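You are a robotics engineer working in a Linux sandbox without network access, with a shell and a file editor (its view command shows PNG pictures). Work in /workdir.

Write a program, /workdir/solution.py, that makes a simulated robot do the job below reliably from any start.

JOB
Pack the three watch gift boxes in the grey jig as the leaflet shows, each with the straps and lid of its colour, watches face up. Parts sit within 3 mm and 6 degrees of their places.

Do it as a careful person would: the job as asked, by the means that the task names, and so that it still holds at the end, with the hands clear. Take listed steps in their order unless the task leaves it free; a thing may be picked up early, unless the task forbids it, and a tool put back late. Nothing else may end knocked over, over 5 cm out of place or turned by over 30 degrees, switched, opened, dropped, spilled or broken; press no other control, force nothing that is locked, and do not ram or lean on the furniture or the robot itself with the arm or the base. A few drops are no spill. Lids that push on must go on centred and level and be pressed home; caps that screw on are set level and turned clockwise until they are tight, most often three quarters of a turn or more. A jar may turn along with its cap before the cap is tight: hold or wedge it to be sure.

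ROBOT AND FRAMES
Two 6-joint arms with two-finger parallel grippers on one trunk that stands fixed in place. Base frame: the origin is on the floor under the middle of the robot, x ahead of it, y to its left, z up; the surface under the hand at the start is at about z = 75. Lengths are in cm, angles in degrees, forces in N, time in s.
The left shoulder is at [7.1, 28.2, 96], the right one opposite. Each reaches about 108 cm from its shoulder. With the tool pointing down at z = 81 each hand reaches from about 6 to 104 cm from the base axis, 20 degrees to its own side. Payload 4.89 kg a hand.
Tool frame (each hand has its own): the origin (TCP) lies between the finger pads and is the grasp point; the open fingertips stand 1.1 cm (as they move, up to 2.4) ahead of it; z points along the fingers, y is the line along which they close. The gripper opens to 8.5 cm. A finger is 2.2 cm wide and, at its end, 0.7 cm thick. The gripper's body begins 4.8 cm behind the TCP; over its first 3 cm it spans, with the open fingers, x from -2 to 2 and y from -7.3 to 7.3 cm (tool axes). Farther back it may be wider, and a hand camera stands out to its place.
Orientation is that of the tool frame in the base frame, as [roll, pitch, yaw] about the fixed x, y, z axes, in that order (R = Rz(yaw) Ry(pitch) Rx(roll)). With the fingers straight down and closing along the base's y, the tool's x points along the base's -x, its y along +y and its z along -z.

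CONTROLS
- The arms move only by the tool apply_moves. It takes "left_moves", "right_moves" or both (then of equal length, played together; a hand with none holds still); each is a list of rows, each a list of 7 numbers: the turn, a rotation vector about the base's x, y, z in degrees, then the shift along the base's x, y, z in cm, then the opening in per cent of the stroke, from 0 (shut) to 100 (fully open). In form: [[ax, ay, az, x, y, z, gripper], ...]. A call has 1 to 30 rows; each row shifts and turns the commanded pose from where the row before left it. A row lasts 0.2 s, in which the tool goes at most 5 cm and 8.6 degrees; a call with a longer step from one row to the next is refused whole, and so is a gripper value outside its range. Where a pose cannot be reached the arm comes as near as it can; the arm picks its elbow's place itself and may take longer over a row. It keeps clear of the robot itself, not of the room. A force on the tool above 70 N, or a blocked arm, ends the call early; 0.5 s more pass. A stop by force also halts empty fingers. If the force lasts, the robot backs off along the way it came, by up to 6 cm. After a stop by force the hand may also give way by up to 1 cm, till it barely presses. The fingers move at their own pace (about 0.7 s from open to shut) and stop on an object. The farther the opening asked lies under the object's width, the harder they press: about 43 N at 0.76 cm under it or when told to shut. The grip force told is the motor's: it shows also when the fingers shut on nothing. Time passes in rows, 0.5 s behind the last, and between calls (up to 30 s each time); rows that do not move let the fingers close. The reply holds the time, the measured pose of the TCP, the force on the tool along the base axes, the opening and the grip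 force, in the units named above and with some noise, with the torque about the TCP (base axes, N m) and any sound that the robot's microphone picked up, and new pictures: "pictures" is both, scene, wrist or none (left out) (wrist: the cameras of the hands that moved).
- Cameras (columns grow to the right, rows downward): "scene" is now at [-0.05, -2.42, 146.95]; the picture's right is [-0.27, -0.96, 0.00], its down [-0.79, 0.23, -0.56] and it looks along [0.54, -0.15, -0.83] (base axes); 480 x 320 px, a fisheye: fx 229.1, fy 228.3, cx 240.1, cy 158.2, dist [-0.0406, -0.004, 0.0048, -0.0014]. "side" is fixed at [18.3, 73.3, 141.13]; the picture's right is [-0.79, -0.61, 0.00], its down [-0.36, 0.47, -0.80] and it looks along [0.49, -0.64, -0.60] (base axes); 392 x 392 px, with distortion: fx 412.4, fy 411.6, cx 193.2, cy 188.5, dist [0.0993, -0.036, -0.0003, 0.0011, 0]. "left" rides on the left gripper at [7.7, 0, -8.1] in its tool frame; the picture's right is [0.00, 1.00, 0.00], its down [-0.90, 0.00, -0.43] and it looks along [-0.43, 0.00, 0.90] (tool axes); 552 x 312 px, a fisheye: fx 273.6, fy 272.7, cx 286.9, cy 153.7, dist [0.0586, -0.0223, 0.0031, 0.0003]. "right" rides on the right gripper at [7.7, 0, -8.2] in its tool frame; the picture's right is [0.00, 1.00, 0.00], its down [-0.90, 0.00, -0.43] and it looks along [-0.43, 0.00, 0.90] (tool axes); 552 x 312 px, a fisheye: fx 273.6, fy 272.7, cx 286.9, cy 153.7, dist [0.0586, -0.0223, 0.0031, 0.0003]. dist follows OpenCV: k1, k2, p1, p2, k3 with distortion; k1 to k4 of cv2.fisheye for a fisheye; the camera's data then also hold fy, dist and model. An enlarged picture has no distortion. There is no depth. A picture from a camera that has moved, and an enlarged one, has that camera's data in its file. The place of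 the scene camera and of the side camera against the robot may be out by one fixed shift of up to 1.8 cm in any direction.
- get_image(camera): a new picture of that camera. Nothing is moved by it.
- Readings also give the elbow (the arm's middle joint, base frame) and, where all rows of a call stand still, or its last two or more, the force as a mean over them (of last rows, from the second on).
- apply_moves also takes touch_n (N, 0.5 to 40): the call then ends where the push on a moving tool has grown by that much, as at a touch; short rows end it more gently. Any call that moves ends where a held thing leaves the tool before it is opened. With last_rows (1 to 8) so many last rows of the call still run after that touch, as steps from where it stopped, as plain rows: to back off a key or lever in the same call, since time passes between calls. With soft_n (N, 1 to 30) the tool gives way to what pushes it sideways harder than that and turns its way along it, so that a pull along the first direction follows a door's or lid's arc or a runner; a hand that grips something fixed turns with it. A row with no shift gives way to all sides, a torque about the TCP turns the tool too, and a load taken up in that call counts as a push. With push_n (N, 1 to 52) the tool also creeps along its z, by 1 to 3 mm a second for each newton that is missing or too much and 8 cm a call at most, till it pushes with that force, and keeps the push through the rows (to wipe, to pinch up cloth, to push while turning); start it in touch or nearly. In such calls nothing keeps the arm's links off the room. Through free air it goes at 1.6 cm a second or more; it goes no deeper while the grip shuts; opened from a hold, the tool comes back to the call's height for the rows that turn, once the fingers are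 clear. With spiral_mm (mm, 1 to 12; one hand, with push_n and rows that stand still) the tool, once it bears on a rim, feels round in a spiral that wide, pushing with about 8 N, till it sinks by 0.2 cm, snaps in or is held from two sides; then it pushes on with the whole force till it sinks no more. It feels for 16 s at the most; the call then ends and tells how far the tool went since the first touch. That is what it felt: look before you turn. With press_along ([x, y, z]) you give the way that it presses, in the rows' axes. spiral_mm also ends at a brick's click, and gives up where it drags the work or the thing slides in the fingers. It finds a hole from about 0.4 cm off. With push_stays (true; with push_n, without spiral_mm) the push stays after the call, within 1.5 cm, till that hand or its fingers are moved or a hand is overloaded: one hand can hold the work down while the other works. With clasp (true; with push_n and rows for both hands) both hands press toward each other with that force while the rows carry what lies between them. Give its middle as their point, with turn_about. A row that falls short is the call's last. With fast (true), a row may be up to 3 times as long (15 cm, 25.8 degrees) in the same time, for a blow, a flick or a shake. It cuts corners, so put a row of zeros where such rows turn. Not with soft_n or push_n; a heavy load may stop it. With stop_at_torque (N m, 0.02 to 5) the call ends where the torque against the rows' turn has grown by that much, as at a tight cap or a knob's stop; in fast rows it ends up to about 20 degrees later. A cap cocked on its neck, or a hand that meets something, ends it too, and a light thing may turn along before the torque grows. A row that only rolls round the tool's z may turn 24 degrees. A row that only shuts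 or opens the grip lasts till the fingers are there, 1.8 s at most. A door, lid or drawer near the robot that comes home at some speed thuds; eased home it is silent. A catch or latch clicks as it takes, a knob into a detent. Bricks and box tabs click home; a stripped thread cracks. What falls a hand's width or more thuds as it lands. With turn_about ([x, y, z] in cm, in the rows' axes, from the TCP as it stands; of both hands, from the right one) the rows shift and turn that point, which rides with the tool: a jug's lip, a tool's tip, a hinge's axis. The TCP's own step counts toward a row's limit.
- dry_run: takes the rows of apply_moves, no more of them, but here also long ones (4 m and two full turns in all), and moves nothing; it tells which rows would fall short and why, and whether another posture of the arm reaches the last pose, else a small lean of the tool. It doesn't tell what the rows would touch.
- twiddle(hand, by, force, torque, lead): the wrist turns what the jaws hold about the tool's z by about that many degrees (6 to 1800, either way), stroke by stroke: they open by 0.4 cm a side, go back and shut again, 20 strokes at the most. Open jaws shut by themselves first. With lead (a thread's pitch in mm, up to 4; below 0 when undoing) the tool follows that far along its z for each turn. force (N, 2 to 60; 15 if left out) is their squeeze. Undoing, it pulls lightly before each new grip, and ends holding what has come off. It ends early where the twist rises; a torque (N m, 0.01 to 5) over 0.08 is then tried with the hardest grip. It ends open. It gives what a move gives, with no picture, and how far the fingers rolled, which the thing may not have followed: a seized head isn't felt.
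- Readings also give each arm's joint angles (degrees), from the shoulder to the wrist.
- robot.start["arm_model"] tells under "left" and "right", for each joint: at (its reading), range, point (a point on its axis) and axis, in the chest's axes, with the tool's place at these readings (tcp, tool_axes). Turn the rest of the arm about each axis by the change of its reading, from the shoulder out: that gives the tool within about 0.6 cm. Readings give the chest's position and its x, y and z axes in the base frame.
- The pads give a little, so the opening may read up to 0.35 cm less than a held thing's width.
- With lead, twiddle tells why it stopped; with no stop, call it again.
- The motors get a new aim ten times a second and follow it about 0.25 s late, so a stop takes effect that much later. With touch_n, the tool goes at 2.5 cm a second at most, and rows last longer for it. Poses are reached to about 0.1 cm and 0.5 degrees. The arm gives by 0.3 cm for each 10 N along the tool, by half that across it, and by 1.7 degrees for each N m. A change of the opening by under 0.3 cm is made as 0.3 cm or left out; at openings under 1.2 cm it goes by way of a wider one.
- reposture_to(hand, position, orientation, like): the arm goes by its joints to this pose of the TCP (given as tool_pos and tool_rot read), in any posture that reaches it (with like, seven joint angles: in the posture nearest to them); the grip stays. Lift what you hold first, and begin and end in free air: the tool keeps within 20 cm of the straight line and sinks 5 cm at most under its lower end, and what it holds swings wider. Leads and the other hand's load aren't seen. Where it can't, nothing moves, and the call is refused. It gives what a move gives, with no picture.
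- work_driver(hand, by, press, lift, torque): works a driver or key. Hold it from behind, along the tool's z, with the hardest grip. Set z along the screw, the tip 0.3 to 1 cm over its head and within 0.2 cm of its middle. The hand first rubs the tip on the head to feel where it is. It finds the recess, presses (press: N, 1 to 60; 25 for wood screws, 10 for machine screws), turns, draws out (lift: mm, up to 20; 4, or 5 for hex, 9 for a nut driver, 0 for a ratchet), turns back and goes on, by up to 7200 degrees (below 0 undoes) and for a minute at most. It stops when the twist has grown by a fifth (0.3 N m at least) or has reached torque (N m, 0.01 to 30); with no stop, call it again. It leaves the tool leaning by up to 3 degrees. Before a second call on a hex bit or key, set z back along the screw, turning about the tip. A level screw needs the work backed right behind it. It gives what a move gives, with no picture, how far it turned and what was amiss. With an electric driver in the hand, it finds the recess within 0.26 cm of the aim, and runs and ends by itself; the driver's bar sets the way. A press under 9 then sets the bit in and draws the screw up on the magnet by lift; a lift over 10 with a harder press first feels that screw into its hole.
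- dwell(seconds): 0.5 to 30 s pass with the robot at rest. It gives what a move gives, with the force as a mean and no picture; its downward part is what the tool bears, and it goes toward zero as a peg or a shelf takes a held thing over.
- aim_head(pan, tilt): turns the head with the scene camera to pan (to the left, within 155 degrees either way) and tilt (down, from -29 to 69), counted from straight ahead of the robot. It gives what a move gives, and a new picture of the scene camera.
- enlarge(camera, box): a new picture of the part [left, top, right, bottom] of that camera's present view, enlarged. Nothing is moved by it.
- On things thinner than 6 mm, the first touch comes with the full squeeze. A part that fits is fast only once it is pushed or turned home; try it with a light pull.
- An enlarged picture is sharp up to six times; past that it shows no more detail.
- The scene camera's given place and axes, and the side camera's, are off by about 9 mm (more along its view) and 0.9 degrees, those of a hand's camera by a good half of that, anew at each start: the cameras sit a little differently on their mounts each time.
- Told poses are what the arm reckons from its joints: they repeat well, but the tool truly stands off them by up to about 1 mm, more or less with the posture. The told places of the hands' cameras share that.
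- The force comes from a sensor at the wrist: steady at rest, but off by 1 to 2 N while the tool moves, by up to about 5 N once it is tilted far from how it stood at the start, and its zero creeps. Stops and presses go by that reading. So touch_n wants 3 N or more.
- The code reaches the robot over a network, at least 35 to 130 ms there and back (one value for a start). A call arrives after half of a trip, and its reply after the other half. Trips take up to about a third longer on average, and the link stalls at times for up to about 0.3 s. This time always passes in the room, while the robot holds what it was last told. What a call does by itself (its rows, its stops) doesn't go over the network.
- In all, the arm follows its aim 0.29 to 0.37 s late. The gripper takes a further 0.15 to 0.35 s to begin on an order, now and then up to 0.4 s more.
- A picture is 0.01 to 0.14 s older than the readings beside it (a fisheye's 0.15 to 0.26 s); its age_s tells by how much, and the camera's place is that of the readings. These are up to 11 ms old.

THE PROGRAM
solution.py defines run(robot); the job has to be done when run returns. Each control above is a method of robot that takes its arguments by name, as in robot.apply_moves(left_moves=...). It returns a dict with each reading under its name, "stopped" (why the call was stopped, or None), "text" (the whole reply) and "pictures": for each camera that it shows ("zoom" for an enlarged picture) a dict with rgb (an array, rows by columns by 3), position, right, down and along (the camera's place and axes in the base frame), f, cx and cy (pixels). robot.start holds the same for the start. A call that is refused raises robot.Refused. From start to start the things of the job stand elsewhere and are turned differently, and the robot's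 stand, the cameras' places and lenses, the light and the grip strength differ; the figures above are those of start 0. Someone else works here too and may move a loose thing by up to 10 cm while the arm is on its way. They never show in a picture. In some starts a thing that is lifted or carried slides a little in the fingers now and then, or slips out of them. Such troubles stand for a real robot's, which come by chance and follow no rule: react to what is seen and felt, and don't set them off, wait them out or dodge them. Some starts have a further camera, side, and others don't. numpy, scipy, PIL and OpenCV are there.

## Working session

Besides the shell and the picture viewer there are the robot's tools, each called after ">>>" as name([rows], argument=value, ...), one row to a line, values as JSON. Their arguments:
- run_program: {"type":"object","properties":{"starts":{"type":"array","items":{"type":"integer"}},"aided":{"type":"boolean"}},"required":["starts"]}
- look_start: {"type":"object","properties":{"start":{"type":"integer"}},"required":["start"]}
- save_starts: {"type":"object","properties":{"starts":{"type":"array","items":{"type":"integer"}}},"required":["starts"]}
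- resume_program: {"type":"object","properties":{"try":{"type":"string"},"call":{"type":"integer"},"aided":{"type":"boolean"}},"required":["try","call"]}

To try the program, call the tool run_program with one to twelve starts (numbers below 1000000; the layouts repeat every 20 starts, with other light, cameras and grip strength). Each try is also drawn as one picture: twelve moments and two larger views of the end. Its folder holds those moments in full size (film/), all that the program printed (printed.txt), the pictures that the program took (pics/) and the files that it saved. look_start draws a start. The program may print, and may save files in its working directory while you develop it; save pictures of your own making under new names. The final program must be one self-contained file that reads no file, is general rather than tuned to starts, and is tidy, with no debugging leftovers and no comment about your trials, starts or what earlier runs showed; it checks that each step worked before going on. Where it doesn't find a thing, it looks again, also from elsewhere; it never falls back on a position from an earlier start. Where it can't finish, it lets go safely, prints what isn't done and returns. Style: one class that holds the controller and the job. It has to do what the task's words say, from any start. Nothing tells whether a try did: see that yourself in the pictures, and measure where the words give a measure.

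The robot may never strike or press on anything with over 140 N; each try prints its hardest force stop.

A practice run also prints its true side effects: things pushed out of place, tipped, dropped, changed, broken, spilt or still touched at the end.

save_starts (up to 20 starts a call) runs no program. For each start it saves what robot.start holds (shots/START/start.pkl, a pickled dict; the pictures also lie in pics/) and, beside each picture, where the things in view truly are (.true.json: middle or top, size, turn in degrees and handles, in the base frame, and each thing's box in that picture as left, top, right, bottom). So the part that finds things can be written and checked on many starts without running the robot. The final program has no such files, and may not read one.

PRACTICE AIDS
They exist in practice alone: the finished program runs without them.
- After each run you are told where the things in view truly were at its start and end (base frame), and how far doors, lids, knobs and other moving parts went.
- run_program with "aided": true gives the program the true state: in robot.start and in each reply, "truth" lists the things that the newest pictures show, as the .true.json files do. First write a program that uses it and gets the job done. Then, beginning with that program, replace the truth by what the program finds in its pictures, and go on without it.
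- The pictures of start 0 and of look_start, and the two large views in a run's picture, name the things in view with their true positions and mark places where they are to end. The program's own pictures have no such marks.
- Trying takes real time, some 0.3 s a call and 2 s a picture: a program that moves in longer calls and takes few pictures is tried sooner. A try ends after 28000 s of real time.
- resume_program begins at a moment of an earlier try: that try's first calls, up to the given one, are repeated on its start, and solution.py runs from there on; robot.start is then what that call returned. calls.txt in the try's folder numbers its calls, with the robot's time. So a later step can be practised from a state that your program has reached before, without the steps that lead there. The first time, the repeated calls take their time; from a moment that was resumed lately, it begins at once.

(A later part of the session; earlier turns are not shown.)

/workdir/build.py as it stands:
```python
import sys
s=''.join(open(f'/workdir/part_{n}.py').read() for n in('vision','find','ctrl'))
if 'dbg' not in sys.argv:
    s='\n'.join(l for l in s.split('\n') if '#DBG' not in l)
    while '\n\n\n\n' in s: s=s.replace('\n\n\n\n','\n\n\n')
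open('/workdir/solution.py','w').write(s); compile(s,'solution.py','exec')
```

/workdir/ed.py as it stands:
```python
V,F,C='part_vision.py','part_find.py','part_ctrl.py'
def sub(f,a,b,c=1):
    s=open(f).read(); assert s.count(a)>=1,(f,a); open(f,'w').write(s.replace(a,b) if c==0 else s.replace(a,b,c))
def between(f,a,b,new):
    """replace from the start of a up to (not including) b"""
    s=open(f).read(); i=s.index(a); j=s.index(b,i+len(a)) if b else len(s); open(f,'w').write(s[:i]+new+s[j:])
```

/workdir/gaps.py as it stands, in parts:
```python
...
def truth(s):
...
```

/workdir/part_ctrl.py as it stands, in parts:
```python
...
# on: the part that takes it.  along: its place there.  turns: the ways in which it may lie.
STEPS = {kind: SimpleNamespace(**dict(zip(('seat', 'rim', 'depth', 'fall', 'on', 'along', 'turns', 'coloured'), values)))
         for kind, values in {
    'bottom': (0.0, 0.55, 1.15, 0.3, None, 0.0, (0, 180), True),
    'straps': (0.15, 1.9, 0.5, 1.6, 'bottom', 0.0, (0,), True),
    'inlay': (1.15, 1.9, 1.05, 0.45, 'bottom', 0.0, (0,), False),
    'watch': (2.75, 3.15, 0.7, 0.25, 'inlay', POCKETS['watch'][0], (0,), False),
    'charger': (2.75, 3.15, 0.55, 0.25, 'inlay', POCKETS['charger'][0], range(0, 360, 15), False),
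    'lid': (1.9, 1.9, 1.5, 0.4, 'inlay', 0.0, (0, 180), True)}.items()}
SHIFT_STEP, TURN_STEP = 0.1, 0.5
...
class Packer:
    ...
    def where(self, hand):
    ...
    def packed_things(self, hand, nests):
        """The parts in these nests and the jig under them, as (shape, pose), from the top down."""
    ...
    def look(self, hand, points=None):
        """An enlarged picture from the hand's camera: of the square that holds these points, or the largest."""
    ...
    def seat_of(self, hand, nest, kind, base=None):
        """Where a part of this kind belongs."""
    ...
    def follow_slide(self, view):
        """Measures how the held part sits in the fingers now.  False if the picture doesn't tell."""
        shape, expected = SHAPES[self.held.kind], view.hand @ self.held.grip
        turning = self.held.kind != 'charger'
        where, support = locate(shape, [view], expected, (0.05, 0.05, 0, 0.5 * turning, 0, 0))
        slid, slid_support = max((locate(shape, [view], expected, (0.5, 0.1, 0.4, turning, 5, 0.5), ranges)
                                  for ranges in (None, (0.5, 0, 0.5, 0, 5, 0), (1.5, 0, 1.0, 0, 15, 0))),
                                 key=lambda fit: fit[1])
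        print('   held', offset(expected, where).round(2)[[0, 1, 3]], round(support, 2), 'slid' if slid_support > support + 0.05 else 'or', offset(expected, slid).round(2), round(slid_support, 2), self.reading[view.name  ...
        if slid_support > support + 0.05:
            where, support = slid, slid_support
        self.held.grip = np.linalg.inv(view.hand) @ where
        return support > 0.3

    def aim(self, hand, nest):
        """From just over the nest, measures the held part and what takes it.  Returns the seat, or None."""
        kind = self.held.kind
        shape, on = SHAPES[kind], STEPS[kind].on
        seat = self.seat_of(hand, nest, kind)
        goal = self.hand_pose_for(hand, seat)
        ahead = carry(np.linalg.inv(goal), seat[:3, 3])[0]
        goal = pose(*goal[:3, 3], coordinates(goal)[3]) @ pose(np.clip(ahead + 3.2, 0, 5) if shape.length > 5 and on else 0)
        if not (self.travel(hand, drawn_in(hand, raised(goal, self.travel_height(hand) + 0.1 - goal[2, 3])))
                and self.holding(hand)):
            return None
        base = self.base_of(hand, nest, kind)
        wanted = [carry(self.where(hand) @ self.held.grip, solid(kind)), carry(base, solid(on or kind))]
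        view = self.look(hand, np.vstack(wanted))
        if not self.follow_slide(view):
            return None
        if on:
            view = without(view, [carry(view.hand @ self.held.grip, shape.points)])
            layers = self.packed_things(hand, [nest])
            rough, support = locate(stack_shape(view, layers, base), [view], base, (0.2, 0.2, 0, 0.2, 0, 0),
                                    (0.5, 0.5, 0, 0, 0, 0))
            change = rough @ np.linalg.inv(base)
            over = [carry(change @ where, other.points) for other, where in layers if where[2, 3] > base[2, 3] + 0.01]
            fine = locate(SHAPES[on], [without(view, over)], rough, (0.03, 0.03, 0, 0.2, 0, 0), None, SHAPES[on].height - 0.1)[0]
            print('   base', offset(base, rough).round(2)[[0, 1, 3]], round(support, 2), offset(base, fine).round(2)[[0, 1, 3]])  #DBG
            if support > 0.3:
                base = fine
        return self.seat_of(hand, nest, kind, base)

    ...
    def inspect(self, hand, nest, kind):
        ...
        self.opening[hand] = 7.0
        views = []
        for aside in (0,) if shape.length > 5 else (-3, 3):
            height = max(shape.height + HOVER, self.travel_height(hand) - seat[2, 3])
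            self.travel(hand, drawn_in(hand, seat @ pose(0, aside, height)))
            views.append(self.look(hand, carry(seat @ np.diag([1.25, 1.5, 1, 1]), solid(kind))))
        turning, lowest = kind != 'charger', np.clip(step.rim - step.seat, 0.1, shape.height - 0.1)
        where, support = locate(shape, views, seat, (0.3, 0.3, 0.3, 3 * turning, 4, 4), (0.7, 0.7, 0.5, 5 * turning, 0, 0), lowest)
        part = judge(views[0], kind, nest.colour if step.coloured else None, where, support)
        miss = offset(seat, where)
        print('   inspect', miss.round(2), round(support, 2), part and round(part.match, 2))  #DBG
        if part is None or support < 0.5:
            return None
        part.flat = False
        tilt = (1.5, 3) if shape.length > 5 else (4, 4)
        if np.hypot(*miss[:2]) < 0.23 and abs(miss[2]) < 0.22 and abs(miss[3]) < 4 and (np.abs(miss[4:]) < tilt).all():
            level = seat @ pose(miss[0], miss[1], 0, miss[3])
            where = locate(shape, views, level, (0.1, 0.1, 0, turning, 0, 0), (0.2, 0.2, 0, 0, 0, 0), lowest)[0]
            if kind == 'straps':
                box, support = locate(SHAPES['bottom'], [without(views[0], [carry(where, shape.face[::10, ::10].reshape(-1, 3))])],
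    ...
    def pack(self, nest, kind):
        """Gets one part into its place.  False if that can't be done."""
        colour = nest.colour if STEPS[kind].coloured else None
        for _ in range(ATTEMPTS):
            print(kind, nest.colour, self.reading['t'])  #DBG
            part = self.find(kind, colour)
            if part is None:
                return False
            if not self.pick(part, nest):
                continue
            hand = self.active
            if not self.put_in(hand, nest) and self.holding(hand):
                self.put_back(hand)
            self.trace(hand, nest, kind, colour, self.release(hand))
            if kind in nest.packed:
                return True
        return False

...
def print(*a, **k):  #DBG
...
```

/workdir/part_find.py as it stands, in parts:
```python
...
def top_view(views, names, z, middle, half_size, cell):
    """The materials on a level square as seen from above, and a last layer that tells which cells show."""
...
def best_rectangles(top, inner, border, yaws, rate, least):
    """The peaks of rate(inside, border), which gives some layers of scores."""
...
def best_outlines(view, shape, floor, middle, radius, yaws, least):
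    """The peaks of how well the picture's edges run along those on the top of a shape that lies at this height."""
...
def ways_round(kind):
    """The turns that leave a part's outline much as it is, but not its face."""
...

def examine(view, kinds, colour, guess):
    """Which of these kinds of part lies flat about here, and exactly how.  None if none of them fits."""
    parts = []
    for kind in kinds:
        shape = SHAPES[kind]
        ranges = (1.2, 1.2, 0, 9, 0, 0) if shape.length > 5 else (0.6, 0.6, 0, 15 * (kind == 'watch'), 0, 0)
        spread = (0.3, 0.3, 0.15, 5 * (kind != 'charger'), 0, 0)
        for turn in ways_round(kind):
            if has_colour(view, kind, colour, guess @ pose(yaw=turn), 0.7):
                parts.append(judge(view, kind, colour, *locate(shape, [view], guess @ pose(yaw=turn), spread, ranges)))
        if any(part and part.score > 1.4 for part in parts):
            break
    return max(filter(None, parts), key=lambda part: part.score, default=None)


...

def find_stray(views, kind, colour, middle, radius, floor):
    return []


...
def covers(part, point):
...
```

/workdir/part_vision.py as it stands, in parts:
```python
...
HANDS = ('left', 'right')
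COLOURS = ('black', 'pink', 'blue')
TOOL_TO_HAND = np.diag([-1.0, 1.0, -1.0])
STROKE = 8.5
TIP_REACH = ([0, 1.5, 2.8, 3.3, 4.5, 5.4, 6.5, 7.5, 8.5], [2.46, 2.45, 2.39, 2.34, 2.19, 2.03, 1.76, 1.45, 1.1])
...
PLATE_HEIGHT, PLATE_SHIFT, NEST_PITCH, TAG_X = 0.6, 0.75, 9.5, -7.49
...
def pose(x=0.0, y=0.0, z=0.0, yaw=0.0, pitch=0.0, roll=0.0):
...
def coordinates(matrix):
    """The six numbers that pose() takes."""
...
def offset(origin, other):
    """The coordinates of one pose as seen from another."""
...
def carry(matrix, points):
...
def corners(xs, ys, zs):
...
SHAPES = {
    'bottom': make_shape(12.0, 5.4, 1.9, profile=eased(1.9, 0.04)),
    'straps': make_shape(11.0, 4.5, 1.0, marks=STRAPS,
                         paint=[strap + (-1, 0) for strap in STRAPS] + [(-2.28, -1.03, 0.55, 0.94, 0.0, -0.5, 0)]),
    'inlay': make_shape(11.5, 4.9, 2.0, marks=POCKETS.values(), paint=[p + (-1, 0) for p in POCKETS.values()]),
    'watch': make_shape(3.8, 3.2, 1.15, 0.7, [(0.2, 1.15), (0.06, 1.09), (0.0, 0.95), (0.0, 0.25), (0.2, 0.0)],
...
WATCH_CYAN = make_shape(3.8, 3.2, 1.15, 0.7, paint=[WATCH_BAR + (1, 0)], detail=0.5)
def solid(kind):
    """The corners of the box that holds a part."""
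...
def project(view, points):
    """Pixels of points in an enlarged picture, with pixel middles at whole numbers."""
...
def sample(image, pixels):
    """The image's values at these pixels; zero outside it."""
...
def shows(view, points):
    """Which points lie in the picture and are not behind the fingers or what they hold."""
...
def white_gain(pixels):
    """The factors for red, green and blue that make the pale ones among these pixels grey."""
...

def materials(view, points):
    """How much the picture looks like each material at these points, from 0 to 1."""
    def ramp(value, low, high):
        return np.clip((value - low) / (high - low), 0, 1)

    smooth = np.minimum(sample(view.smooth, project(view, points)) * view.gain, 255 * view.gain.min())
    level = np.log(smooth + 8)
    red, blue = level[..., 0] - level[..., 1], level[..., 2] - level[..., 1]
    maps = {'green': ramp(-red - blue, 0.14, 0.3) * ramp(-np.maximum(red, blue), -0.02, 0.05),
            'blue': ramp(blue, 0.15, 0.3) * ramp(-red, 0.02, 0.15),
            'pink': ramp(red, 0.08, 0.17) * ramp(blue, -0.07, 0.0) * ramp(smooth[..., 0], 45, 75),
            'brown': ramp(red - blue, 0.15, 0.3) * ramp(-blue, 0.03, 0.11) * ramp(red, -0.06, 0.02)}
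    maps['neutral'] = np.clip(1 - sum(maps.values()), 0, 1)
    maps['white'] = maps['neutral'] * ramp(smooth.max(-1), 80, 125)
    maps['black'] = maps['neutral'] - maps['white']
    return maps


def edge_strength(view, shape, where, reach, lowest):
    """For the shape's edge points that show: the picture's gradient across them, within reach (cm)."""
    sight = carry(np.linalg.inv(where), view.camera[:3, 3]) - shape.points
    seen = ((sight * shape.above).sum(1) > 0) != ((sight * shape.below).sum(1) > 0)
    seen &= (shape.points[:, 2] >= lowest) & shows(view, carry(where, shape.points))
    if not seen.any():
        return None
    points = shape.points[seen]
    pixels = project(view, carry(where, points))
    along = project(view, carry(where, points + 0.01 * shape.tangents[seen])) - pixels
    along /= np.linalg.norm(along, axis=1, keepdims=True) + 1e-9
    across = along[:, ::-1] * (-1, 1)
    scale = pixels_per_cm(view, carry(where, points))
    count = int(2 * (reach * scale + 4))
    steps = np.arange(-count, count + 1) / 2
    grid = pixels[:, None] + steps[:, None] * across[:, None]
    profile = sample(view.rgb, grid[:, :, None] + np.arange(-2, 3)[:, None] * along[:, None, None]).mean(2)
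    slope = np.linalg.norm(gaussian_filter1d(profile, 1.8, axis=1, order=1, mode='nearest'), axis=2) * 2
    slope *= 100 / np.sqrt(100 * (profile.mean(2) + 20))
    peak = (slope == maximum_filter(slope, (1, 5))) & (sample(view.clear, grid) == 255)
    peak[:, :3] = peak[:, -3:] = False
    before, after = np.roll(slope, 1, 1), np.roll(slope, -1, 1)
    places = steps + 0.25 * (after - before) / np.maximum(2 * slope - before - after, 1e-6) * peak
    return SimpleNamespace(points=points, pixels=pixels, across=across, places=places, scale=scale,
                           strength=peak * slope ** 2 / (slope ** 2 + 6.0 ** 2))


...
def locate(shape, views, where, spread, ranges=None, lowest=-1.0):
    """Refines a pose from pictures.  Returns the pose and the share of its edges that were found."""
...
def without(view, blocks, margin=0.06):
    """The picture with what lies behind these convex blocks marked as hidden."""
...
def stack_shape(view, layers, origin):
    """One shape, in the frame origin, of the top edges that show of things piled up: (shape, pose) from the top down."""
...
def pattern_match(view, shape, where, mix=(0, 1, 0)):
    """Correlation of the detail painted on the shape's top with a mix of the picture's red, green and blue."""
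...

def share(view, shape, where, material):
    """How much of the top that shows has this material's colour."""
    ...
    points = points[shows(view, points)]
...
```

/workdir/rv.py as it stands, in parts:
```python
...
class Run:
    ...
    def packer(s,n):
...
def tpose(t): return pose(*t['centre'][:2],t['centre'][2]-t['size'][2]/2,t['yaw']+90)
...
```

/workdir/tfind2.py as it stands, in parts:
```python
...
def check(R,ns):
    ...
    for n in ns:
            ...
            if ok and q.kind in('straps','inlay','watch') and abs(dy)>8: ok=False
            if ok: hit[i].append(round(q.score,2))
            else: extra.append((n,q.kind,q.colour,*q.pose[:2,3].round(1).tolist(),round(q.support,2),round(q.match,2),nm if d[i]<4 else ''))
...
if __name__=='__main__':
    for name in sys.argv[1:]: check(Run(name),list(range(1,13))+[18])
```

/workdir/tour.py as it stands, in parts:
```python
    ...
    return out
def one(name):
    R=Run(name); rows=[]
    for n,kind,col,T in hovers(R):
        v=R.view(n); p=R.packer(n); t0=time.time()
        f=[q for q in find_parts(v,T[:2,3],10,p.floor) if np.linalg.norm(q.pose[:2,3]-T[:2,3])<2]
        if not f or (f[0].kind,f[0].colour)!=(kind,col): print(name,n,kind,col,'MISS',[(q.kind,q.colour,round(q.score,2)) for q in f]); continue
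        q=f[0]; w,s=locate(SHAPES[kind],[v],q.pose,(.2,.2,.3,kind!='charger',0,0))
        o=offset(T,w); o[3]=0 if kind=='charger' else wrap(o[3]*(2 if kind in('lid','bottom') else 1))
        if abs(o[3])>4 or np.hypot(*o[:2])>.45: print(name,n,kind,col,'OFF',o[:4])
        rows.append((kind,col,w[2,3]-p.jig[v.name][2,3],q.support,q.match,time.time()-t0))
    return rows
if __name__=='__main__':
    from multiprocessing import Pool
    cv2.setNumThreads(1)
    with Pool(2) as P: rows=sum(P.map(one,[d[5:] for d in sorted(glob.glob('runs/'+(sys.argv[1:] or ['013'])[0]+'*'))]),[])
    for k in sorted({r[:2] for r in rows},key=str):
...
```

```bash
cd /workdir && python3 - <<'E'
from ed import *
between(V,"def materials(view, points):","def edge_strength(",'''def colours_at(view, points):
    """Red, green and blue at these points, with the camera's colour cast taken out."""
    return np.minimum(sample(view.smooth, project(view, points)) * view.gain, 255 * view.gain.min())


def materials(view, points):
    """How much the picture looks like each material at these points, from 0 to 1."""
    def ramp(value, low, high):
        return np.clip((value - low) / (high - low), 0, 1)

    colours = colours_at(view, points)
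    level = np.log(colours + 8)
    red, blue = level[..., 0] - level[..., 1], level[..., 2] - level[..., 1]
    maps = {'green': ramp(-red - blue, 0.14, 0.3) * ramp(-np.maximum(red, blue), -0.02, 0.05),
            'blue': ramp(blue, 0.15, 0.3) * ramp(-red, 0.02, 0.15),
            'pink': ramp(red, 0.08, 0.17) * ramp(blue, -0.07, 0.0) * ramp(colours[..., 0], 45, 75),
            'brown': ramp(red - blue, 0.15, 0.3) * ramp(-blue, 0.03, 0.11) * ramp(red, -0.06, 0.02)}
    maps['neutral'] = np.clip(1 - sum(maps.values()), 0, 1)
    maps['white'] = maps['neutral'] * ramp(colours.max(-1), 80, 125)
    maps['black'] = maps['neutral'] - maps['white']
    return maps


''')
between(V,"def share(view, shape, where, material):",None,'''def top_points(view, shape, where):
    """Points spread over what shows of the shape's top."""
    points = carry(where, shape.face[::3, ::3][shape.inside[::3, ::3]])
    return points[shows(view, points)]


def share(view, shape, where, material):
    """How much of the top that shows has this material's colour."""
    points = top_points(view, shape, where)
    return float(materials(view, points)[material].mean()) if len(points) else 0.0


def tint(view, shape, where):
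    """The colour of the darker part of a top, which neither print nor shine disturbs.  Bright light bleaches pink."""
    points = top_points(view, shape, where)
    colours = colours_at(view, points[materials(view, points)['green'] < 0.5]) if len(points) else points
    if len(colours) <= 0.6 * len(points):
        return None
    red, green, blue = np.log(np.median(colours[colours[:, 1] <= np.percentile(colours[:, 1], 40)], 0) + 8)
    if blue - red > 0.33:
        return 'blue'
    if green - blue > 0.1:
        return 'brown'
    return 'pink' if red - green > 0.12 or green > np.log(213) else 'black'
''')
between(F,"def examine(view, kinds, colour, guess):","def find_stray(",'''def examine(view, kinds, guess):
    """Which of these kinds of part lies flat about here, and exactly how.  None if none of them fits."""
    parts = []
    for kind in kinds:
        shape = SHAPES[kind]
        ranges = (1.2, 1.2, 0, 9, 0, 0) if shape.length > 5 else (0.6, 0.6, 0, 15 * (kind == 'watch'), 0, 0)
        spread = (0.3, 0.3, 0.15, 5 * (kind != 'charger'), 0, 0)
        for turn in ways_round(kind):
            if has_colour(view, kind, guess @ pose(yaw=turn), 0.7):
                parts.append(judge(view, kind, *locate(shape, [view], guess @ pose(yaw=turn), spread, ranges)))
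        if any(part and part.score > 1.4 for part in parts):
            break
    return max(filter(None, parts), key=lambda part: part.score, default=None)


def has_colour(view, kind, where, leniency=1.0):
    """Whether the top at this pose shows a colour that such a part has."""
    def amount(material):
        return share(view, SHAPES[kind], where, material) / leniency

    if kind == 'watch':
        return amount('neutral') + amount('blue') > 0.8
    if kind == 'charger':
        return amount('white') > 0.7
    return tint(view, SHAPES[kind], where) in (('brown',) if kind == 'inlay' else COLOURS)


def judge(view, kind, where, support):
    """The part with a score, if the picture bears out its colour, edges and pattern at this pose."""
    shape = SHAPES[kind]
    if support < (0.45 if kind == 'bottom' else 0.25) or shows(view, carry(where, shape.face[::5, ::5])).mean() < 0.85:
        return None
    if kind == 'bottom':
        logo = pattern_match(view, SHAPES['lid'], where @ pose(z=shape.height - SHAPES['lid'].height))
        match = 0.7 - max(logo, 0) - 0.5 * share(view, shape, where, 'white')
    else:
        match = pattern_match(view, shape, where)
    if kind == 'watch':
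        match = min(match, pattern_match(view, WATCH_CYAN, where, (-1, 0.5, 0.5))) + 0.1
    if kind == 'charger':
        match = max(match, support)
    if match < 0.5 or share(view, shape, where, 'green') > 0.12 or not has_colour(view, kind, where):
        return None
    return SimpleNamespace(kind=kind, colour=tint(view, shape, where) if kind in COLOURED else None, pose=where,
                           score=support + match, support=support, match=match, flat=True)


def find_parts(view, middle, radius, floor):
    """The parts that show whole in this picture, within radius of a point and lying flat at this height."""
    top = top_view([view], ('neutral', 'pink', 'blue', 'brown'), floor + 1.5, middle, radius + 7, 0.25)

    def long_part(inside, around):
        contrast = inside - around - (1 - around[..., 4:])
        pale = np.maximum(contrast[..., :1], 0) * np.float32([0, 1, 1, 1])
        return (contrast[..., :4] + pale) * (inside[..., :4] > 0.2)

    guesses = [(('inlay', 'lid', 'straps', 'bottom'), x, y, yaw)
               for _, x, y, yaw in best_rectangles(top, (11.8, 5.2), 1.0, range(0, 180, 6), long_part, 0.4)]
    for kind, yaws in (('charger', (0,)), ('watch', range(0, 180, 12))):
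        guesses += [((kind,), x, y, yaw)
                    for _, x, y, yaw in best_outlines(view, SHAPES[kind], floor, middle, radius, yaws, 0.3)[:12]]
    parts = []
    for kinds, x, y, yaw in guesses:
        if np.hypot(x - middle[0], y - middle[1]) < radius and not any(covers(part, (x, y)) for part in parts):
            parts += filter(None, [examine(view, kinds, pose(x, y, floor, yaw))])
    return parts


''')
sub(V,"COLOURS = ('black', 'pink', 'blue')\n","COLOURS = ('black', 'pink', 'blue')\nCOLOURED = ('bottom', 'straps', 'lid')\n")
sub(C,", 'turns', 'coloured')",", 'turns')")
sub(C,", True),\n","),\n",0); sub(C,", False),\n","),\n",0); sub(C,"(0, 180), True)}","(0, 180))}")
sub(C,"judge(views[0], kind, nest.colour if step.coloured else None, where, support)","judge(views[0], kind, where, support)")
sub(C,"if part is None or support < 0.5:","if part is None or part.colour not in (None, nest.colour) or support < 0.45:")
sub(C,"STEPS[kind].coloured","kind in COLOURED")
between(C,"        wanted = [carry(self.where(hand) @ self.held.grip","        return self.seat_of(hand, nest, kind, base)",'''        landmark = solid(on) if on else corners((TAG_X - 1.5, 0), (-4, 4), (0,))
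        view = self.look(hand, np.vstack([carry(self.where(hand) @ self.held.grip, solid(kind)), carry(base, landmark)]))
        if not self.follow_slide(view):
            return None
        others = self.packed_things(hand, [other for other in self.nests if other is not nest])[:-1]
        view = without(view, [carry(where, thing.points) for thing, where in others + [(shape, view.hand @ self.held.grip)]])
        layers = self.packed_things(hand, [nest])
        fine, support = locate(stack_shape(view, layers, base), [view], base, (0.2, 0.2, 0, 0.2, 0, 0), (0.5, 0.5, 0, 0, 0, 0))
        print('   base', offset(base, fine).round(2)[[0, 1, 3]], round(support, 2), end='')  #DBG
        if on:
            change = fine @ np.linalg.inv(base)
            over = [carry(change @ where, thing.points) for thing, where in layers if where[2, 3] > base[2, 3] + 0.01]
            fine = locate(SHAPES[on], [without(view, over)], fine, (0.03, 0.03, 0, 0.2, 0, 0), None, SHAPES[on].height - 0.1)[0]
        print('', offset(base, fine).round(2)[[0, 1, 3]])  #DBG
        if support > 0.3:
            base = fine
''')
sub(C,"(0.05, 0.05, 0, 0.5 * turning, 0, 0))\n        slid","(0.05, 0.05, 0.03, 0.5 * turning, 0, 0))\n        slid")
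sub('tfind2.py',"""            if ok: hit""","""            if not ok and d[i]>2.5 and q.score>1.3 and (q.kind,q.colour) in (('lid','blue'),('charger',None)): continue
            if ok: hit""")
sub('tfind2.py',"""    for name in sys.argv[1:]: check(Run(name),list(range(1,13))+[18])""","""    from multiprocessing import Pool
    cv2.setNumThreads(1)
    with Pool(2) as P: P.map(one,[d[5:] for a in sys.argv[1:] for d in sorted(glob.glob('runs/'+a+'*'))],1)""")
sub('tfind2.py',"if __name__","""def one(name):
    R=Run(name)
    if R.rec[-1].get('gain') is None:
        g={}
        for h,cs in (('left',(18,19,20)),('right',(13,14,15))):
            grey = carry(R.packer(20).jig[h], corners(np.linspace(-5, 5, 20), np.linspace(-13, 13, 40), (PLATE_HEIGHT,)))
            g[h]=white_gain(np.vstack([sample(v.rgb, project(v, grey[shows(v, grey)])) for v in map(R.view,cs)]))
        R.gain=g
    first=[n for n in range(13,30) if R.rec[n]['view']['name']=='left'][0]
    check(R,list(range(1,13))+[first]); sys.stdout.flush()
if __name__""")
E
python3 build.py dbg; export OMP_NUM_THREADS=1 OPENBLAS_NUM_THREADS=1; python3 tour.py | grep -v "^(" ; python3 tfind2.py 008 009 011 013
```

```text
013_start107 38 charger None MISS []
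s/009_start2 2.1s/view missed [] hits 45 weakest [1.48, 1.48, 1.57]
s/008_start1 2.2s/view missed [] hits 42 weakest [1.44, 1.62, 1.66]
   (2, 'bottom', 'black', 46.8, 31.7, 0.54, 0.7, 'black box bottom')
   (5, 'bottom', 'black', 46.9, 31.7, 0.55, 0.69, 'black box bottom')
s/011_start3 2.2s/view missed [] hits 41 weakest [1.5, 1.52, 1.59]
   (2, 'bottom', 'black', 90.6, 44.4, 0.63, 0.53, 'black box lid')
s/011_start5 2.4s/view missed [('brown box inlay', [94.8, -33.4]), ('brown box inlay', [73.6, -47.2])] hits 35 weakest [1.27, 1.44, 1.52]
   (11, 'charger', None, 88.8, -25.3, 0.52, 0.52, '')
013_start104 2.2s/view missed [] hits 46 weakest [1.49, 1.57, 1.63]
013_start106 2.0s/view missed [] hits 41 weakest [1.38, 1.48, 1.63]
   (11, 'charger', None, 49.0, -22.0, 0.55, 0.55, '')
   (12, 'charger', None, 48.9, -22.1, 0.59, 0.62, '')
013_start107 2.2s/view missed [] hits 36 weakest [1.42, 1.45, 1.47]
   (2, 'bottom', 'black', 62.3, 37.3, 0.56, 0.52, 'black box lid')
   (3, 'bottom', 'blue', 69.6, 27.6, 0.62, 0.65, '')
   (7, 'charger', None, 55.3, -33.6, 0.57, 0.57, '')
   (11, 'charger', None, 55.5, -33.2, 0.51, 0.54, '')
013_start108 2.3s/view missed [] hits 49 weakest [1.42, 1.59, 1.6]
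   (1, 'bottom', 'black', 74.9, 38.9, 0.57, 0.7, 'black box bottom')
   (6, 'bottom', 'blue', 72.8, 24.7, 0.57, 0.7, '')
013_start110 2.1s/view missed [] hits 36 weakest [1.48, 1.55, 1.61]
013_start112 2.2s/view missed [] hits 48 weakest [1.41, 1.61, 1.64]
   (12, 'charger', None, 45.3, -12.3, 0.54, 0.54, '')
```

```bash
cd /workdir && cat > t2.py <<'E'
from rv import *
from gaps import truth
R=Run('011_start5')
for n in (8,9,11):
    v=R.view(n)
    for t in truth(5):
        if 'inlay' in t['name']:
            T=tpose(t); sh=SHAPES['inlay']
            if shows(v,carry(T,sh.face[::5,::5])).mean()<.5: continue
            w,s=locate(sh,[v],T,(.3,.3,.15,5,0,0),(1.2,1.2,0,9,0,0))
            print(n,t['centre'],offset(T,w)[:4],round(s,2),[round(pattern_match(v,sh,w,m),2) for m in ((0,1,0),(1,0,0),(0,0,1))],tint(v,sh,w),round(share(v,sh,w,'green'),2),shows(v,carry(w,sh.face[::5,::5])).mean().round(2),np.percentile(colours_at(v,top_points(v,sh,w)),80,axis=0))
E
python3 t2.py
```

```text
8 [94.8, -33.4, 76.0] [ 0.12 -0.04  0.07  0.07] 0.69 [0.71, 0.52, 0.49] brown 0.03 0.84 [251. 248. 202.]
8 [73.6, -47.2, 76.0] [-0.12  0.08  0.16 -0.01] 0.88 [0.94, 0.82, 0.94] brown 0.06 1.0 [250. 250. 198.]
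8 [90.1, -46.3, 76.0] [ 0.08  0.14  0.09 -0.23] 0.82 [0.74, 0.5, 0.85] brown 0.0 1.0 [251. 250. 238.]
9 [94.8, -33.4, 76.0] [ 0.12 -0.11  0.16 -0.03] 0.71 [0.97, 0.9, 0.98] brown 0.04 0.7 [249. 248. 196.]
9 [73.6, -47.2, 76.0] [-0.09  0.21  0.29  0.02] 0.73 [0.96, 0.88, 0.97] brown 0.07 1.0 [249. 249. 198.]
9 [90.1, -46.3, 76.0] [ 0.14  0.1   0.19 -0.32] 0.67 [0.95, 0.74, 0.98] brown 0.0 1.0 [249. 249. 237.]
```

```bash
cd /workdir && cat > t2.py <<'E'
from rv import *
R=Run('011_start5')
ex=S.examine
def spy(view,kinds,guess):
    r=ex(view,kinds,guess)
    if len(kinds)>1: print(coordinates(guess)[:4],tint(view,SHAPES['inlay'],guess),r and (r.kind,r.colour,round(r.score,2),coordinates(r.pose)[:4]))
    return r
S.examine=spy
for n in (8,9):
    v=R.view(n); print(n); find_parts(v,carry(v.hand,(4,0,0))[:2],30,75.05)
E
python3 t2.py
```

```text
8
[ 61.1  -41.68  75.05 156.  ] blue ('straps', 'blue', 1.72, array([ 61.32, -41.46,  75.09, 156.36]))
[ 63.1  -52.93  75.05  18.  ] black ('straps', 'black', 1.68, array([  63.2 ,  -52.92,   75.12, -160.96]))
[ 73.35 -46.93  75.05  84.  ] brown ('inlay', None, 1.82, array([ 73.69, -47.09,  75.17, -96.01]))
[ 90.1  -46.43  75.05 144.  ] brown ('inlay', None, 1.56, array([ 90.24, -46.25,  75.11, -39.23]))
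9
[ 90.19 -46.24  75.05 138.  ] brown ('inlay', None, 1.62, array([ 90.26, -46.31,  75.22, -39.32]))
[ 73.69 -47.24  75.05  84.  ] brown ('inlay', None, 1.69, array([ 73.82, -47.13,  75.31, -95.99]))
[ 73.44 -28.49  75.05 162.  ] pink ('straps', 'pink', 1.16, array([ 73.4 , -28.1 ,  75.33, 163.5 ]))
[ 70.44 -50.99  75.05  12.  ] brown None
```

```bash
cd /workdir && python3 - <<'E'
from ed import *
sub(V,"ramp(-red - blue, 0.14, 0.3) * ramp(-np.maximum(red, blue), -0.02, 0.05)","ramp(-np.maximum(red, blue), 0.05, 0.13)")
E
python3 build.py dbg; export OMP_NUM_THREADS=1 OPENBLAS_NUM_THREADS=1; python3 tfind2.py 011 013_start10[47] | grep -v "^  "
cat > lg.sh <<'E'
#!/bin/bash
# compact log: lg.sh RUN [from-pattern]
for d in runs/$1*; do echo "== $d"; sed 's/ *\[v\([0-9]*\)\]/ v\1/g; s/  */ /g; s/\[ /[/g; s/ \]/]/g; s/-0\.\([] ]\)/0\1/g; s/\([ []-\?\)0\./\1./g' $d/log.txt | cut -c1-${W:-200}; done
E
chmod +x lg.sh
```

```text
s/011_start3 2.1s/view missed [] hits 42 weakest [1.52, 1.54, 1.59]
s/011_start5 2.2s/view missed [('brown box inlay', [94.8, -33.4])] hits 38 weakest [1.27, 1.44, 1.52]
013_start104 2.1s/view missed [] hits 46 weakest [1.49, 1.57, 1.63]
013_start107 2.1s/view missed [] hits 36 weakest [1.42, 1.45, 1.47]
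```

>>> run_program(starts=[5,3,109], aided=true)

```text
start 5: the program ran to its end; ended at 379 s after 285 calls; force stops 0; side effects: none; picture: runs/014_start5/film.png
truly, at the start (base frame, cm): black box bottom middle [59.7, 25.0, 75.9], turned -73.0 degrees; black strap pack middle [63.0, -53.0, 75.5], turned 109.0 degrees; brown box inlay middle [94.8, -33.4, 76.0], turned -78.0 degrees; finished smartwatch middle [58.8, -7.4, 75.6], turned 139.0 degrees; round white charger middle [61.1, 0.4, 75.5], turned 50.0 degrees; black box lid middle [81.7, 36.9, 76.2], turned 138.0 degrees; pink box bottom middle [60.0, 44.4, 75.9], turned -1.0 degrees; pink strap pack middle [73.2, -27.9, 75.5], turned 73.0 degrees; brown box inlay middle [73.6, -47.2, 76.0], turned 174.0 degrees; finished smartwatch middle [61.1, -26.0, 75.6], turned 71.0 degrees; round white charger middle [91.0, -1.2, 75.5], turned -172.0 degrees; pink box lid middle [79.5, 17.5, 76.2], turned -90.0 degrees; blue box bottom middle [59.9, 12.5, 75.9], turned -113.0 degrees; blue strap pack middle [61.1, -41.5, 75.5], turned 66.0 degrees; brown box inlay middle [90.1, -46.3, 76.0], turned -129.0 degrees; finished smartwatch middle [62.3, -15.5, 75.6], turned -103.0 degrees
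truly, at the end (base frame, cm): black box bottom middle [77.5, 4.5, 76.5], turned -90.0 degrees; black strap pack middle [63.0, -53.0, 75.5], turned 109.0 degrees; brown box inlay middle [94.8, -33.4, 76.0], turned -78.0 degrees; finished smartwatch middle [58.8, -7.4, 75.6], turned 139.0 degrees; round white charger middle [61.1, 0.4, 75.5], turned 50.0 degrees; black box lid middle [81.7, 36.9, 76.2], turned 138.0 degrees; pink box bottom middle [60.0, 44.4, 75.9], turned -1.0 degrees; pink strap pack middle [73.2, -27.9, 75.5], turned 73.0 degrees; brown box inlay middle [73.6, -47.2, 76.0], turned 174.0 degrees; finished smartwatch middle [61.1, -26.0, 75.6], turned 71.0 degrees; round white charger middle [91.0, -1.2, 75.5], turned -172.0 degrees; pink box lid middle [79.5, 17.5, 76.2], turned -90.0 degrees; blue box bottom middle [60.0, 7.4, 75.9], turned -114.0 degrees; blue strap pack middle [61.1, -41.5, 75.5], turned 66.0 degrees; brown box inlay middle [90.1, -46.3, 76.0], turned -129.0 degrees; finished smartwatch middle [62.3, -15.5, 75.6], turned -103.0 degrees
Not done: the bottom of the black box could not be packed

start 3: the program ran to its end; ended at 402 s after 292 calls; force stops 0; side effects: none; picture: runs/014_start3/film.png
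truly, at the start (base frame, cm): black box bottom middle [61.4, 31.1, 75.9], turned -91.0 degrees; black strap pack middle [60.6, -43.0, 75.5], turned -77.0 degrees; brown box inlay middle [80.0, -21.3, 76.0], turned -69.0 degrees; finished smartwatch middle [61.0, -17.1, 75.6], turned -146.0 degrees; round white charger middle [57.0, 11.8, 75.5], turned 137.0 degrees; black box lid middle [88.8, 44.3, 76.2], turned -84.0 degrees; pink box bottom middle [68.3, 49.5, 75.9], turned 52.0 degrees; pink strap pack middle [62.3, -23.9, 75.5], turned -91.0 degrees; brown box inlay middle [87.2, -33.9, 76.0], turned 114.0 degrees; finished smartwatch middle [58.9, -5.6, 75.6], turned -8.0 degrees; round white charger middle [88.7, -12.3, 75.5], turned 38.0 degrees; pink box lid middle [78.3, 21.2, 76.2], turned -88.0 degrees; blue box bottom middle [65.3, 18.8, 75.9], turned 8.0 degrees; blue strap pack middle [63.6, -33.2, 75.5], turned -105.0 degrees; brown box inlay middle [81.8, -46.4, 76.0], turned -41.0 degrees; finished smartwatch middle [61.7, 3.6, 75.6], turned -91.0 degrees
truly, at the end (base frame, cm): black box bottom middle [77.5, 9.5, 76.5], turned -90.0 degrees; black strap pack middle [60.6, -43.0, 75.5], turned -77.0 degrees; brown box inlay middle [80.0, -21.3, 76.0], turned -69.0 degrees; finished smartwatch middle [61.0, -17.1, 75.6], turned -146.0 degrees; round white charger middle [57.0, 11.8, 75.5], turned 137.0 degrees; black box lid middle [88.8, 44.3, 76.2], turned -84.0 degrees; pink box bottom middle [76.9, 0.0, 76.8], turned 90.0 degrees; pink strap pack middle [62.3, -23.9, 75.5], turned -91.0 degrees; brown box inlay middle [87.2, -33.9, 76.0], turned 114.0 degrees; finished smartwatch middle [58.9, -5.6, 75.6], turned -8.0 degrees; round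 white charger middle [88.7, -12.3, 75.5], turned 38.0 degrees; pink box lid middle [78.3, 21.2, 76.2], turned -88.0 degrees; blue box bottom middle [65.3, 18.8, 75.9], turned 8.0 degrees; blue strap pack middle [63.6, -33.2, 75.5], turned -105.0 degrees; brown box inlay middle [81.8, -46.4, 76.0], turned -41.0 degrees; finished smartwatch middle [61.7, 3.6, 75.6], turned -91.0 degrees
Not done: the bottom of the pink box could not be packed

start 109: the program ran to its end; ended at 1104 s after 723 calls; force stops 0; side effects: none; picture: runs/014_start109/film.png
truly, at the start (base frame, cm): black box bottom middle [51.5, 43.3, 75.9], turned -59.0 degrees; black strap pack middle [52.6, -34.1, 75.5], turned 130.0 degrees; brown box inlay middle [75.0, -11.2, 76.0], turned 88.0 degrees; finished smartwatch middle [53.5, 21.0, 75.6], turned -9.0 degrees; round white charger middle [43.3, 14.4, 75.5], turned -103.0 degrees; black box lid middle [80.2, 44.4, 76.2], turned 29.0 degrees; pink box bottom middle [49.0, 61.8, 75.9], turned 142.0 degrees; pink strap pack middle [49.4, -5.1, 75.5], turned -9.0 degrees; brown box inlay middle [75.4, -21.1, 76.0], turned -83.0 degrees; finished smartwatch middle [49.1, 8.1, 75.6], turned -149.0 degrees; round white charger middle [56.5, 0.3, 75.5], turned 168.0 degrees; pink box lid middle [78.3, 26.5, 76.2], turned -2.0 degrees; blue box bottom middle [52.7, 31.5, 75.9], turned -101.0 degrees; blue strap pack middle [48.1, -22.7, 75.5], turned -113.0 degrees; brown box inlay middle [74.6, -31.9, 76.0], turned -43.0 degrees; finished smartwatch middle [59.7, -14.7, 75.6], turned 118.0 degrees
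truly, at the end (base frame, cm): black box bottom middle [67.4, 19.4, 76.5], turned -90.0 degrees; black strap pack middle [67.2, 19.4, 76.3], turned -89.0 degrees; brown box inlay middle [67.4, 19.4, 77.8], turned -90.0 degrees; finished smartwatch middle [67.6, 9.8, 79.3], turned -90.0 degrees; round white charger middle [43.3, 14.4, 75.5], turned -103.0 degrees; black box lid middle [80.2, 44.4, 76.2], turned 29.0 degrees; pink box bottom middle [67.4, 10.0, 76.5], turned 90.0 degrees; pink strap pack middle [67.4, 9.9, 76.3], turned -90.0 degrees; brown box inlay middle [67.4, 9.9, 77.8], turned -90.0 degrees; finished smartwatch middle [69.9, 19.4, 78.9], turned -90.0 degrees; round white charger middle [56.5, 0.3, 75.5], turned 168.0 degrees; pink box lid middle [78.3, 26.5, 76.2], turned -2.0 degrees; blue box bottom middle [67.5, 0.5, 76.5], turned -90.0 degrees; blue strap pack middle [67.5, 0.6, 76.3], turned -88.0 degrees; brown box inlay middle [67.5, 0.5, 77.8], turned -90.0 degrees; finished smartwatch middle [74.8, -11.1, 75.6], turned -92.0 degrees
Not done: the watch of the pink box could not be packed
```

```bash
cd /workdir; W=170 ./lg.sh 014_start5 | head -32;  W=170 ./lg.sh 014_start3 | sed -n 7,45p
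```

```text
== runs/014_start5
 v1 v2 v3 v4 v5 v6 v7 v8 v9 v10 v11 v12fixtures [77.1 -4.8 75. . . .] [97.9 -6.8 75. . . .]
 v13 v14 v15 v16 v17 v18calibration right [-.07 .36 .39 -.33 -.03 -.21 .49 -.16 -.01] .83 [77.64 -4.96 75.01 -.01 . .]
gain [.98237884 1.0059791 1.0122324]
 v19 v20 v21 v22 v23 v24calibration left [.09 .07 -.17 -.02 .5 .02 .53 -.23 .04] .88 [77.68 -5.03 74.97 .04 . .]
gain [.9956332 1. 1.0043478]
leaflet [98.2 -6.5 75. 1.8 . .] 17 lidpin(80,17) inl(74,-47) lidblu(98,24) lidbla(82,37) strblu(61,-41) cha(89,-25) strbla(63,-53) botpin(60,44) strpin(73,-28) botblu(60,
bottom black 111.1
 v25 seen left [59.65 24.91 74.99 16.92] .58 .69 grasp (0, 0, 0) 6.5 -.6
 v26 v27 grip 5.32 12.9 [-.01 -.16 -2.81 .19 .1 .2] .45 [-.5, 1.3, .6]
 v28 held [.02 . .78] .42 slid [.96 .05 -.51 -.12 .14 -.08] .91 12.8
 base [-.02 .01 -.01] .91 [-.02 .01 -.01]
 down [. 0 -.02 .24 .43 -.08] short 0 False [.7, -.5, 1.9] 12.6
 v29 inspect [-.81 .01 -.13 .73 -1.27 .71] .73 .68
bottom black 164.8
 v30 seen left [76.82 4.58 75.51 -.41 -.49 -.52] .73 .68 grasp (0, 0, 0) 6.5 13.5
 v31 v32 grip 5.32 11.5 [.05 -.01 -2.81 -.6 -.09 -.12] .67 [-.2, 1.2, .6]
 v33 held [-.02 .02 -.12] .59 slid [.17 .02 -.03 .3 1.53 .02] .8 10.9
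 base [-.04 -.03 -.02] .9 [-.04 -.03 -.02]
 down [.06 -.02 -.14 -.13 -.06 -.09] short 0 False [.0, .7, 1.5] 11.5
 v34 inspect [-.22 -.08 -.03 .05 -.09 .02] .93 .69
bottom black 183.4
 v35 seen left [77.44 4.39 75.52 .06 -.19 -.08] .93 .69 grasp (0, 0, 0) 6.5 13.5
 v36 v37 grip 5.32 11.2 [.02 -.03 -2.87 -.12 .11 .02] .58 [-.1, .6, .2]
 v38 held [.16 0 -.12] .76 slid [.18 0 -.16 -.11 .01 -.09] .89 10.7
 base [-.02 . -.01] .91 [-.02 . -.01]
 down [.07 -.06 -.1 -.05 .13 .23] short 0 False [.4, .2, .2] 11.0
 v39 inspect [.25 -.05 -.53 .14 .04 .05] .92 .69
bottom black 203.2
 v40 seen left [77.87 4.34 75.06 .12 -.11 -.1] .92 .69 grasp (0, 0, 0) 6.5 13.5
 v41 moved [.26 .2 . -.32] .57
 v42 seen left [77.91 4.33 75.03 .12 .01 -.17] .92 .69 grasp (0, 0, 0) 6.5 13.5
leaflet [92.9 -1.5 75. 1.4 . .] 18 lidpin(78,21) strpin(62,-24) lidblu(82,35) cha(57,12) inl(82,-46) strblu(64,-33) strbla(61,-43) inl(80,-21) wat(59,-6) inl(87,-34) wat(
bottom black 108.2
 v25 seen left [61.16 31.19 74.98 -.56] .55 .7 grasp (0, 0, 0) 6.5 -.8
 v26 v27 grip 5.36 6.4 [.03 -.01 -2.79 .13 -.1 0] .43 [.1, .3, .5]
 v28 held [.01 .06 .1] .5 slid [.29 .03 -.4 .11 -1.97 .29] .77 6.9
 base [.01 -.02 -.03] .92 [.01 -.02 -.03]
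 down [0 . -.2 -.14 .03 -.2] short 0 False [-.6, .3, 1.4] 6.4
 v29 inspect [-.13 .04 -.04 -.21 .18 .03] .88 .7
bottom pink 160.6
 v30 seen left [68.25 49.63 74.98 141.91] .96 .69 grasp (180, 0, 0) 6.5 -.4
 v31 v32 grip 5.36 5.8 [-.02 .08 -2.86 179.93 -.1 .] .55 [-.8, -.1, .6]
 v33 held [-.07 -.01 -.12] .7 slid [-.09 .01 -.15 .05 .78 .04] .84 5.5
 base [-.02 -.01 -.01] .89 [-.02 -.01 -.01]
 down [. .01 -.07 .15 -.18 -.34] short 0 False [.2, .7, 1.2] 5.2
 v34 inspect [.44 .09 -.53 .22 -.01 .08] .95 .7
bottom pink 184.1
 v35 seen left [77.88 .2 75.03 .36 -.31 .14] .95 .7 grasp (0, 0, 0) 6.5 13.5
 v36 v37 grip 5.36 5.4 [.21 .14 -2.81 .02 .29 .04] .67 [-.7, -2.9, 1.1]
 v38 held [.05 .01 .24] .81 slid [-.01 .03 .09 -.16 2.26 -.58] .88 5.5
 base [.02 -.02 -.04] .88 [.02 -.02 -.04]
 down [.07 .05 -.11 .1 .06 .07] short 0 False [-.6, -.1, 1.1] 6.0
 v39 inspect [-.13 .02 -.25 .34 2.31 .16] .95 .7
bottom pink 203.2
 v40 seen left [77.32 .13 75.26 .48 2.02 .29] .95 .7 grasp (0, 0, 0) 6.5 13.5
 v41 v42 grip 5.41 6.8 [.22 .12 -2.77 -1.03 .03 .19] .73 [-.1, -.2, .6]
 v43 held [0 . .04] .75 slid [0 .03 .05 .27 -1.05 .15] .86 5.7
 base [-.01 -.02 -.04] .87 [-.01 -.02 -.04]
 down [.03 . -.19 -.04 .18 .63] short 0 False [-.4, -.1, .0] 6.0
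 v44 inspect [-.33 . -.26 .11 2.22 .04] .94 .7
bottom pink 221.5
 v45 seen left [77.33 .12 75.27 .21 2.38 .02] .94 .7 grasp (0, 0, 0) 6.5 13.5
 v46 v47 grip 5.36 7.0 [.15 .19 -2.76 -.49 .08 -.08] .7 [.1, -.1, .6]
 v48 held [-.04 -.03 .35] .91 or [-.05 -.03 .12 .32 .09 .01] .93 7.6
 base [-.01 -.02 -.04] .89 [-.01 -.02 -.04]
 down [-.01 .02 -.21 -.02 -.12 .02] short 0 False [.6, -.1, 1.7] 7.2
 v49 inspect [-.12 0 -.26 .02 2.4 .07] .95 .7
bottom pink 240.1
 v50 seen left [77.29 .12 75.27 .15 2.06 .06] .95 .7 grasp (0, 0, 0) 6.5 13.5
 v51 v52 grip 5.41 5.8 [.26 .13 -2.77 -.76 -.24 -.13] .67 [-.1, .0, .5]
```

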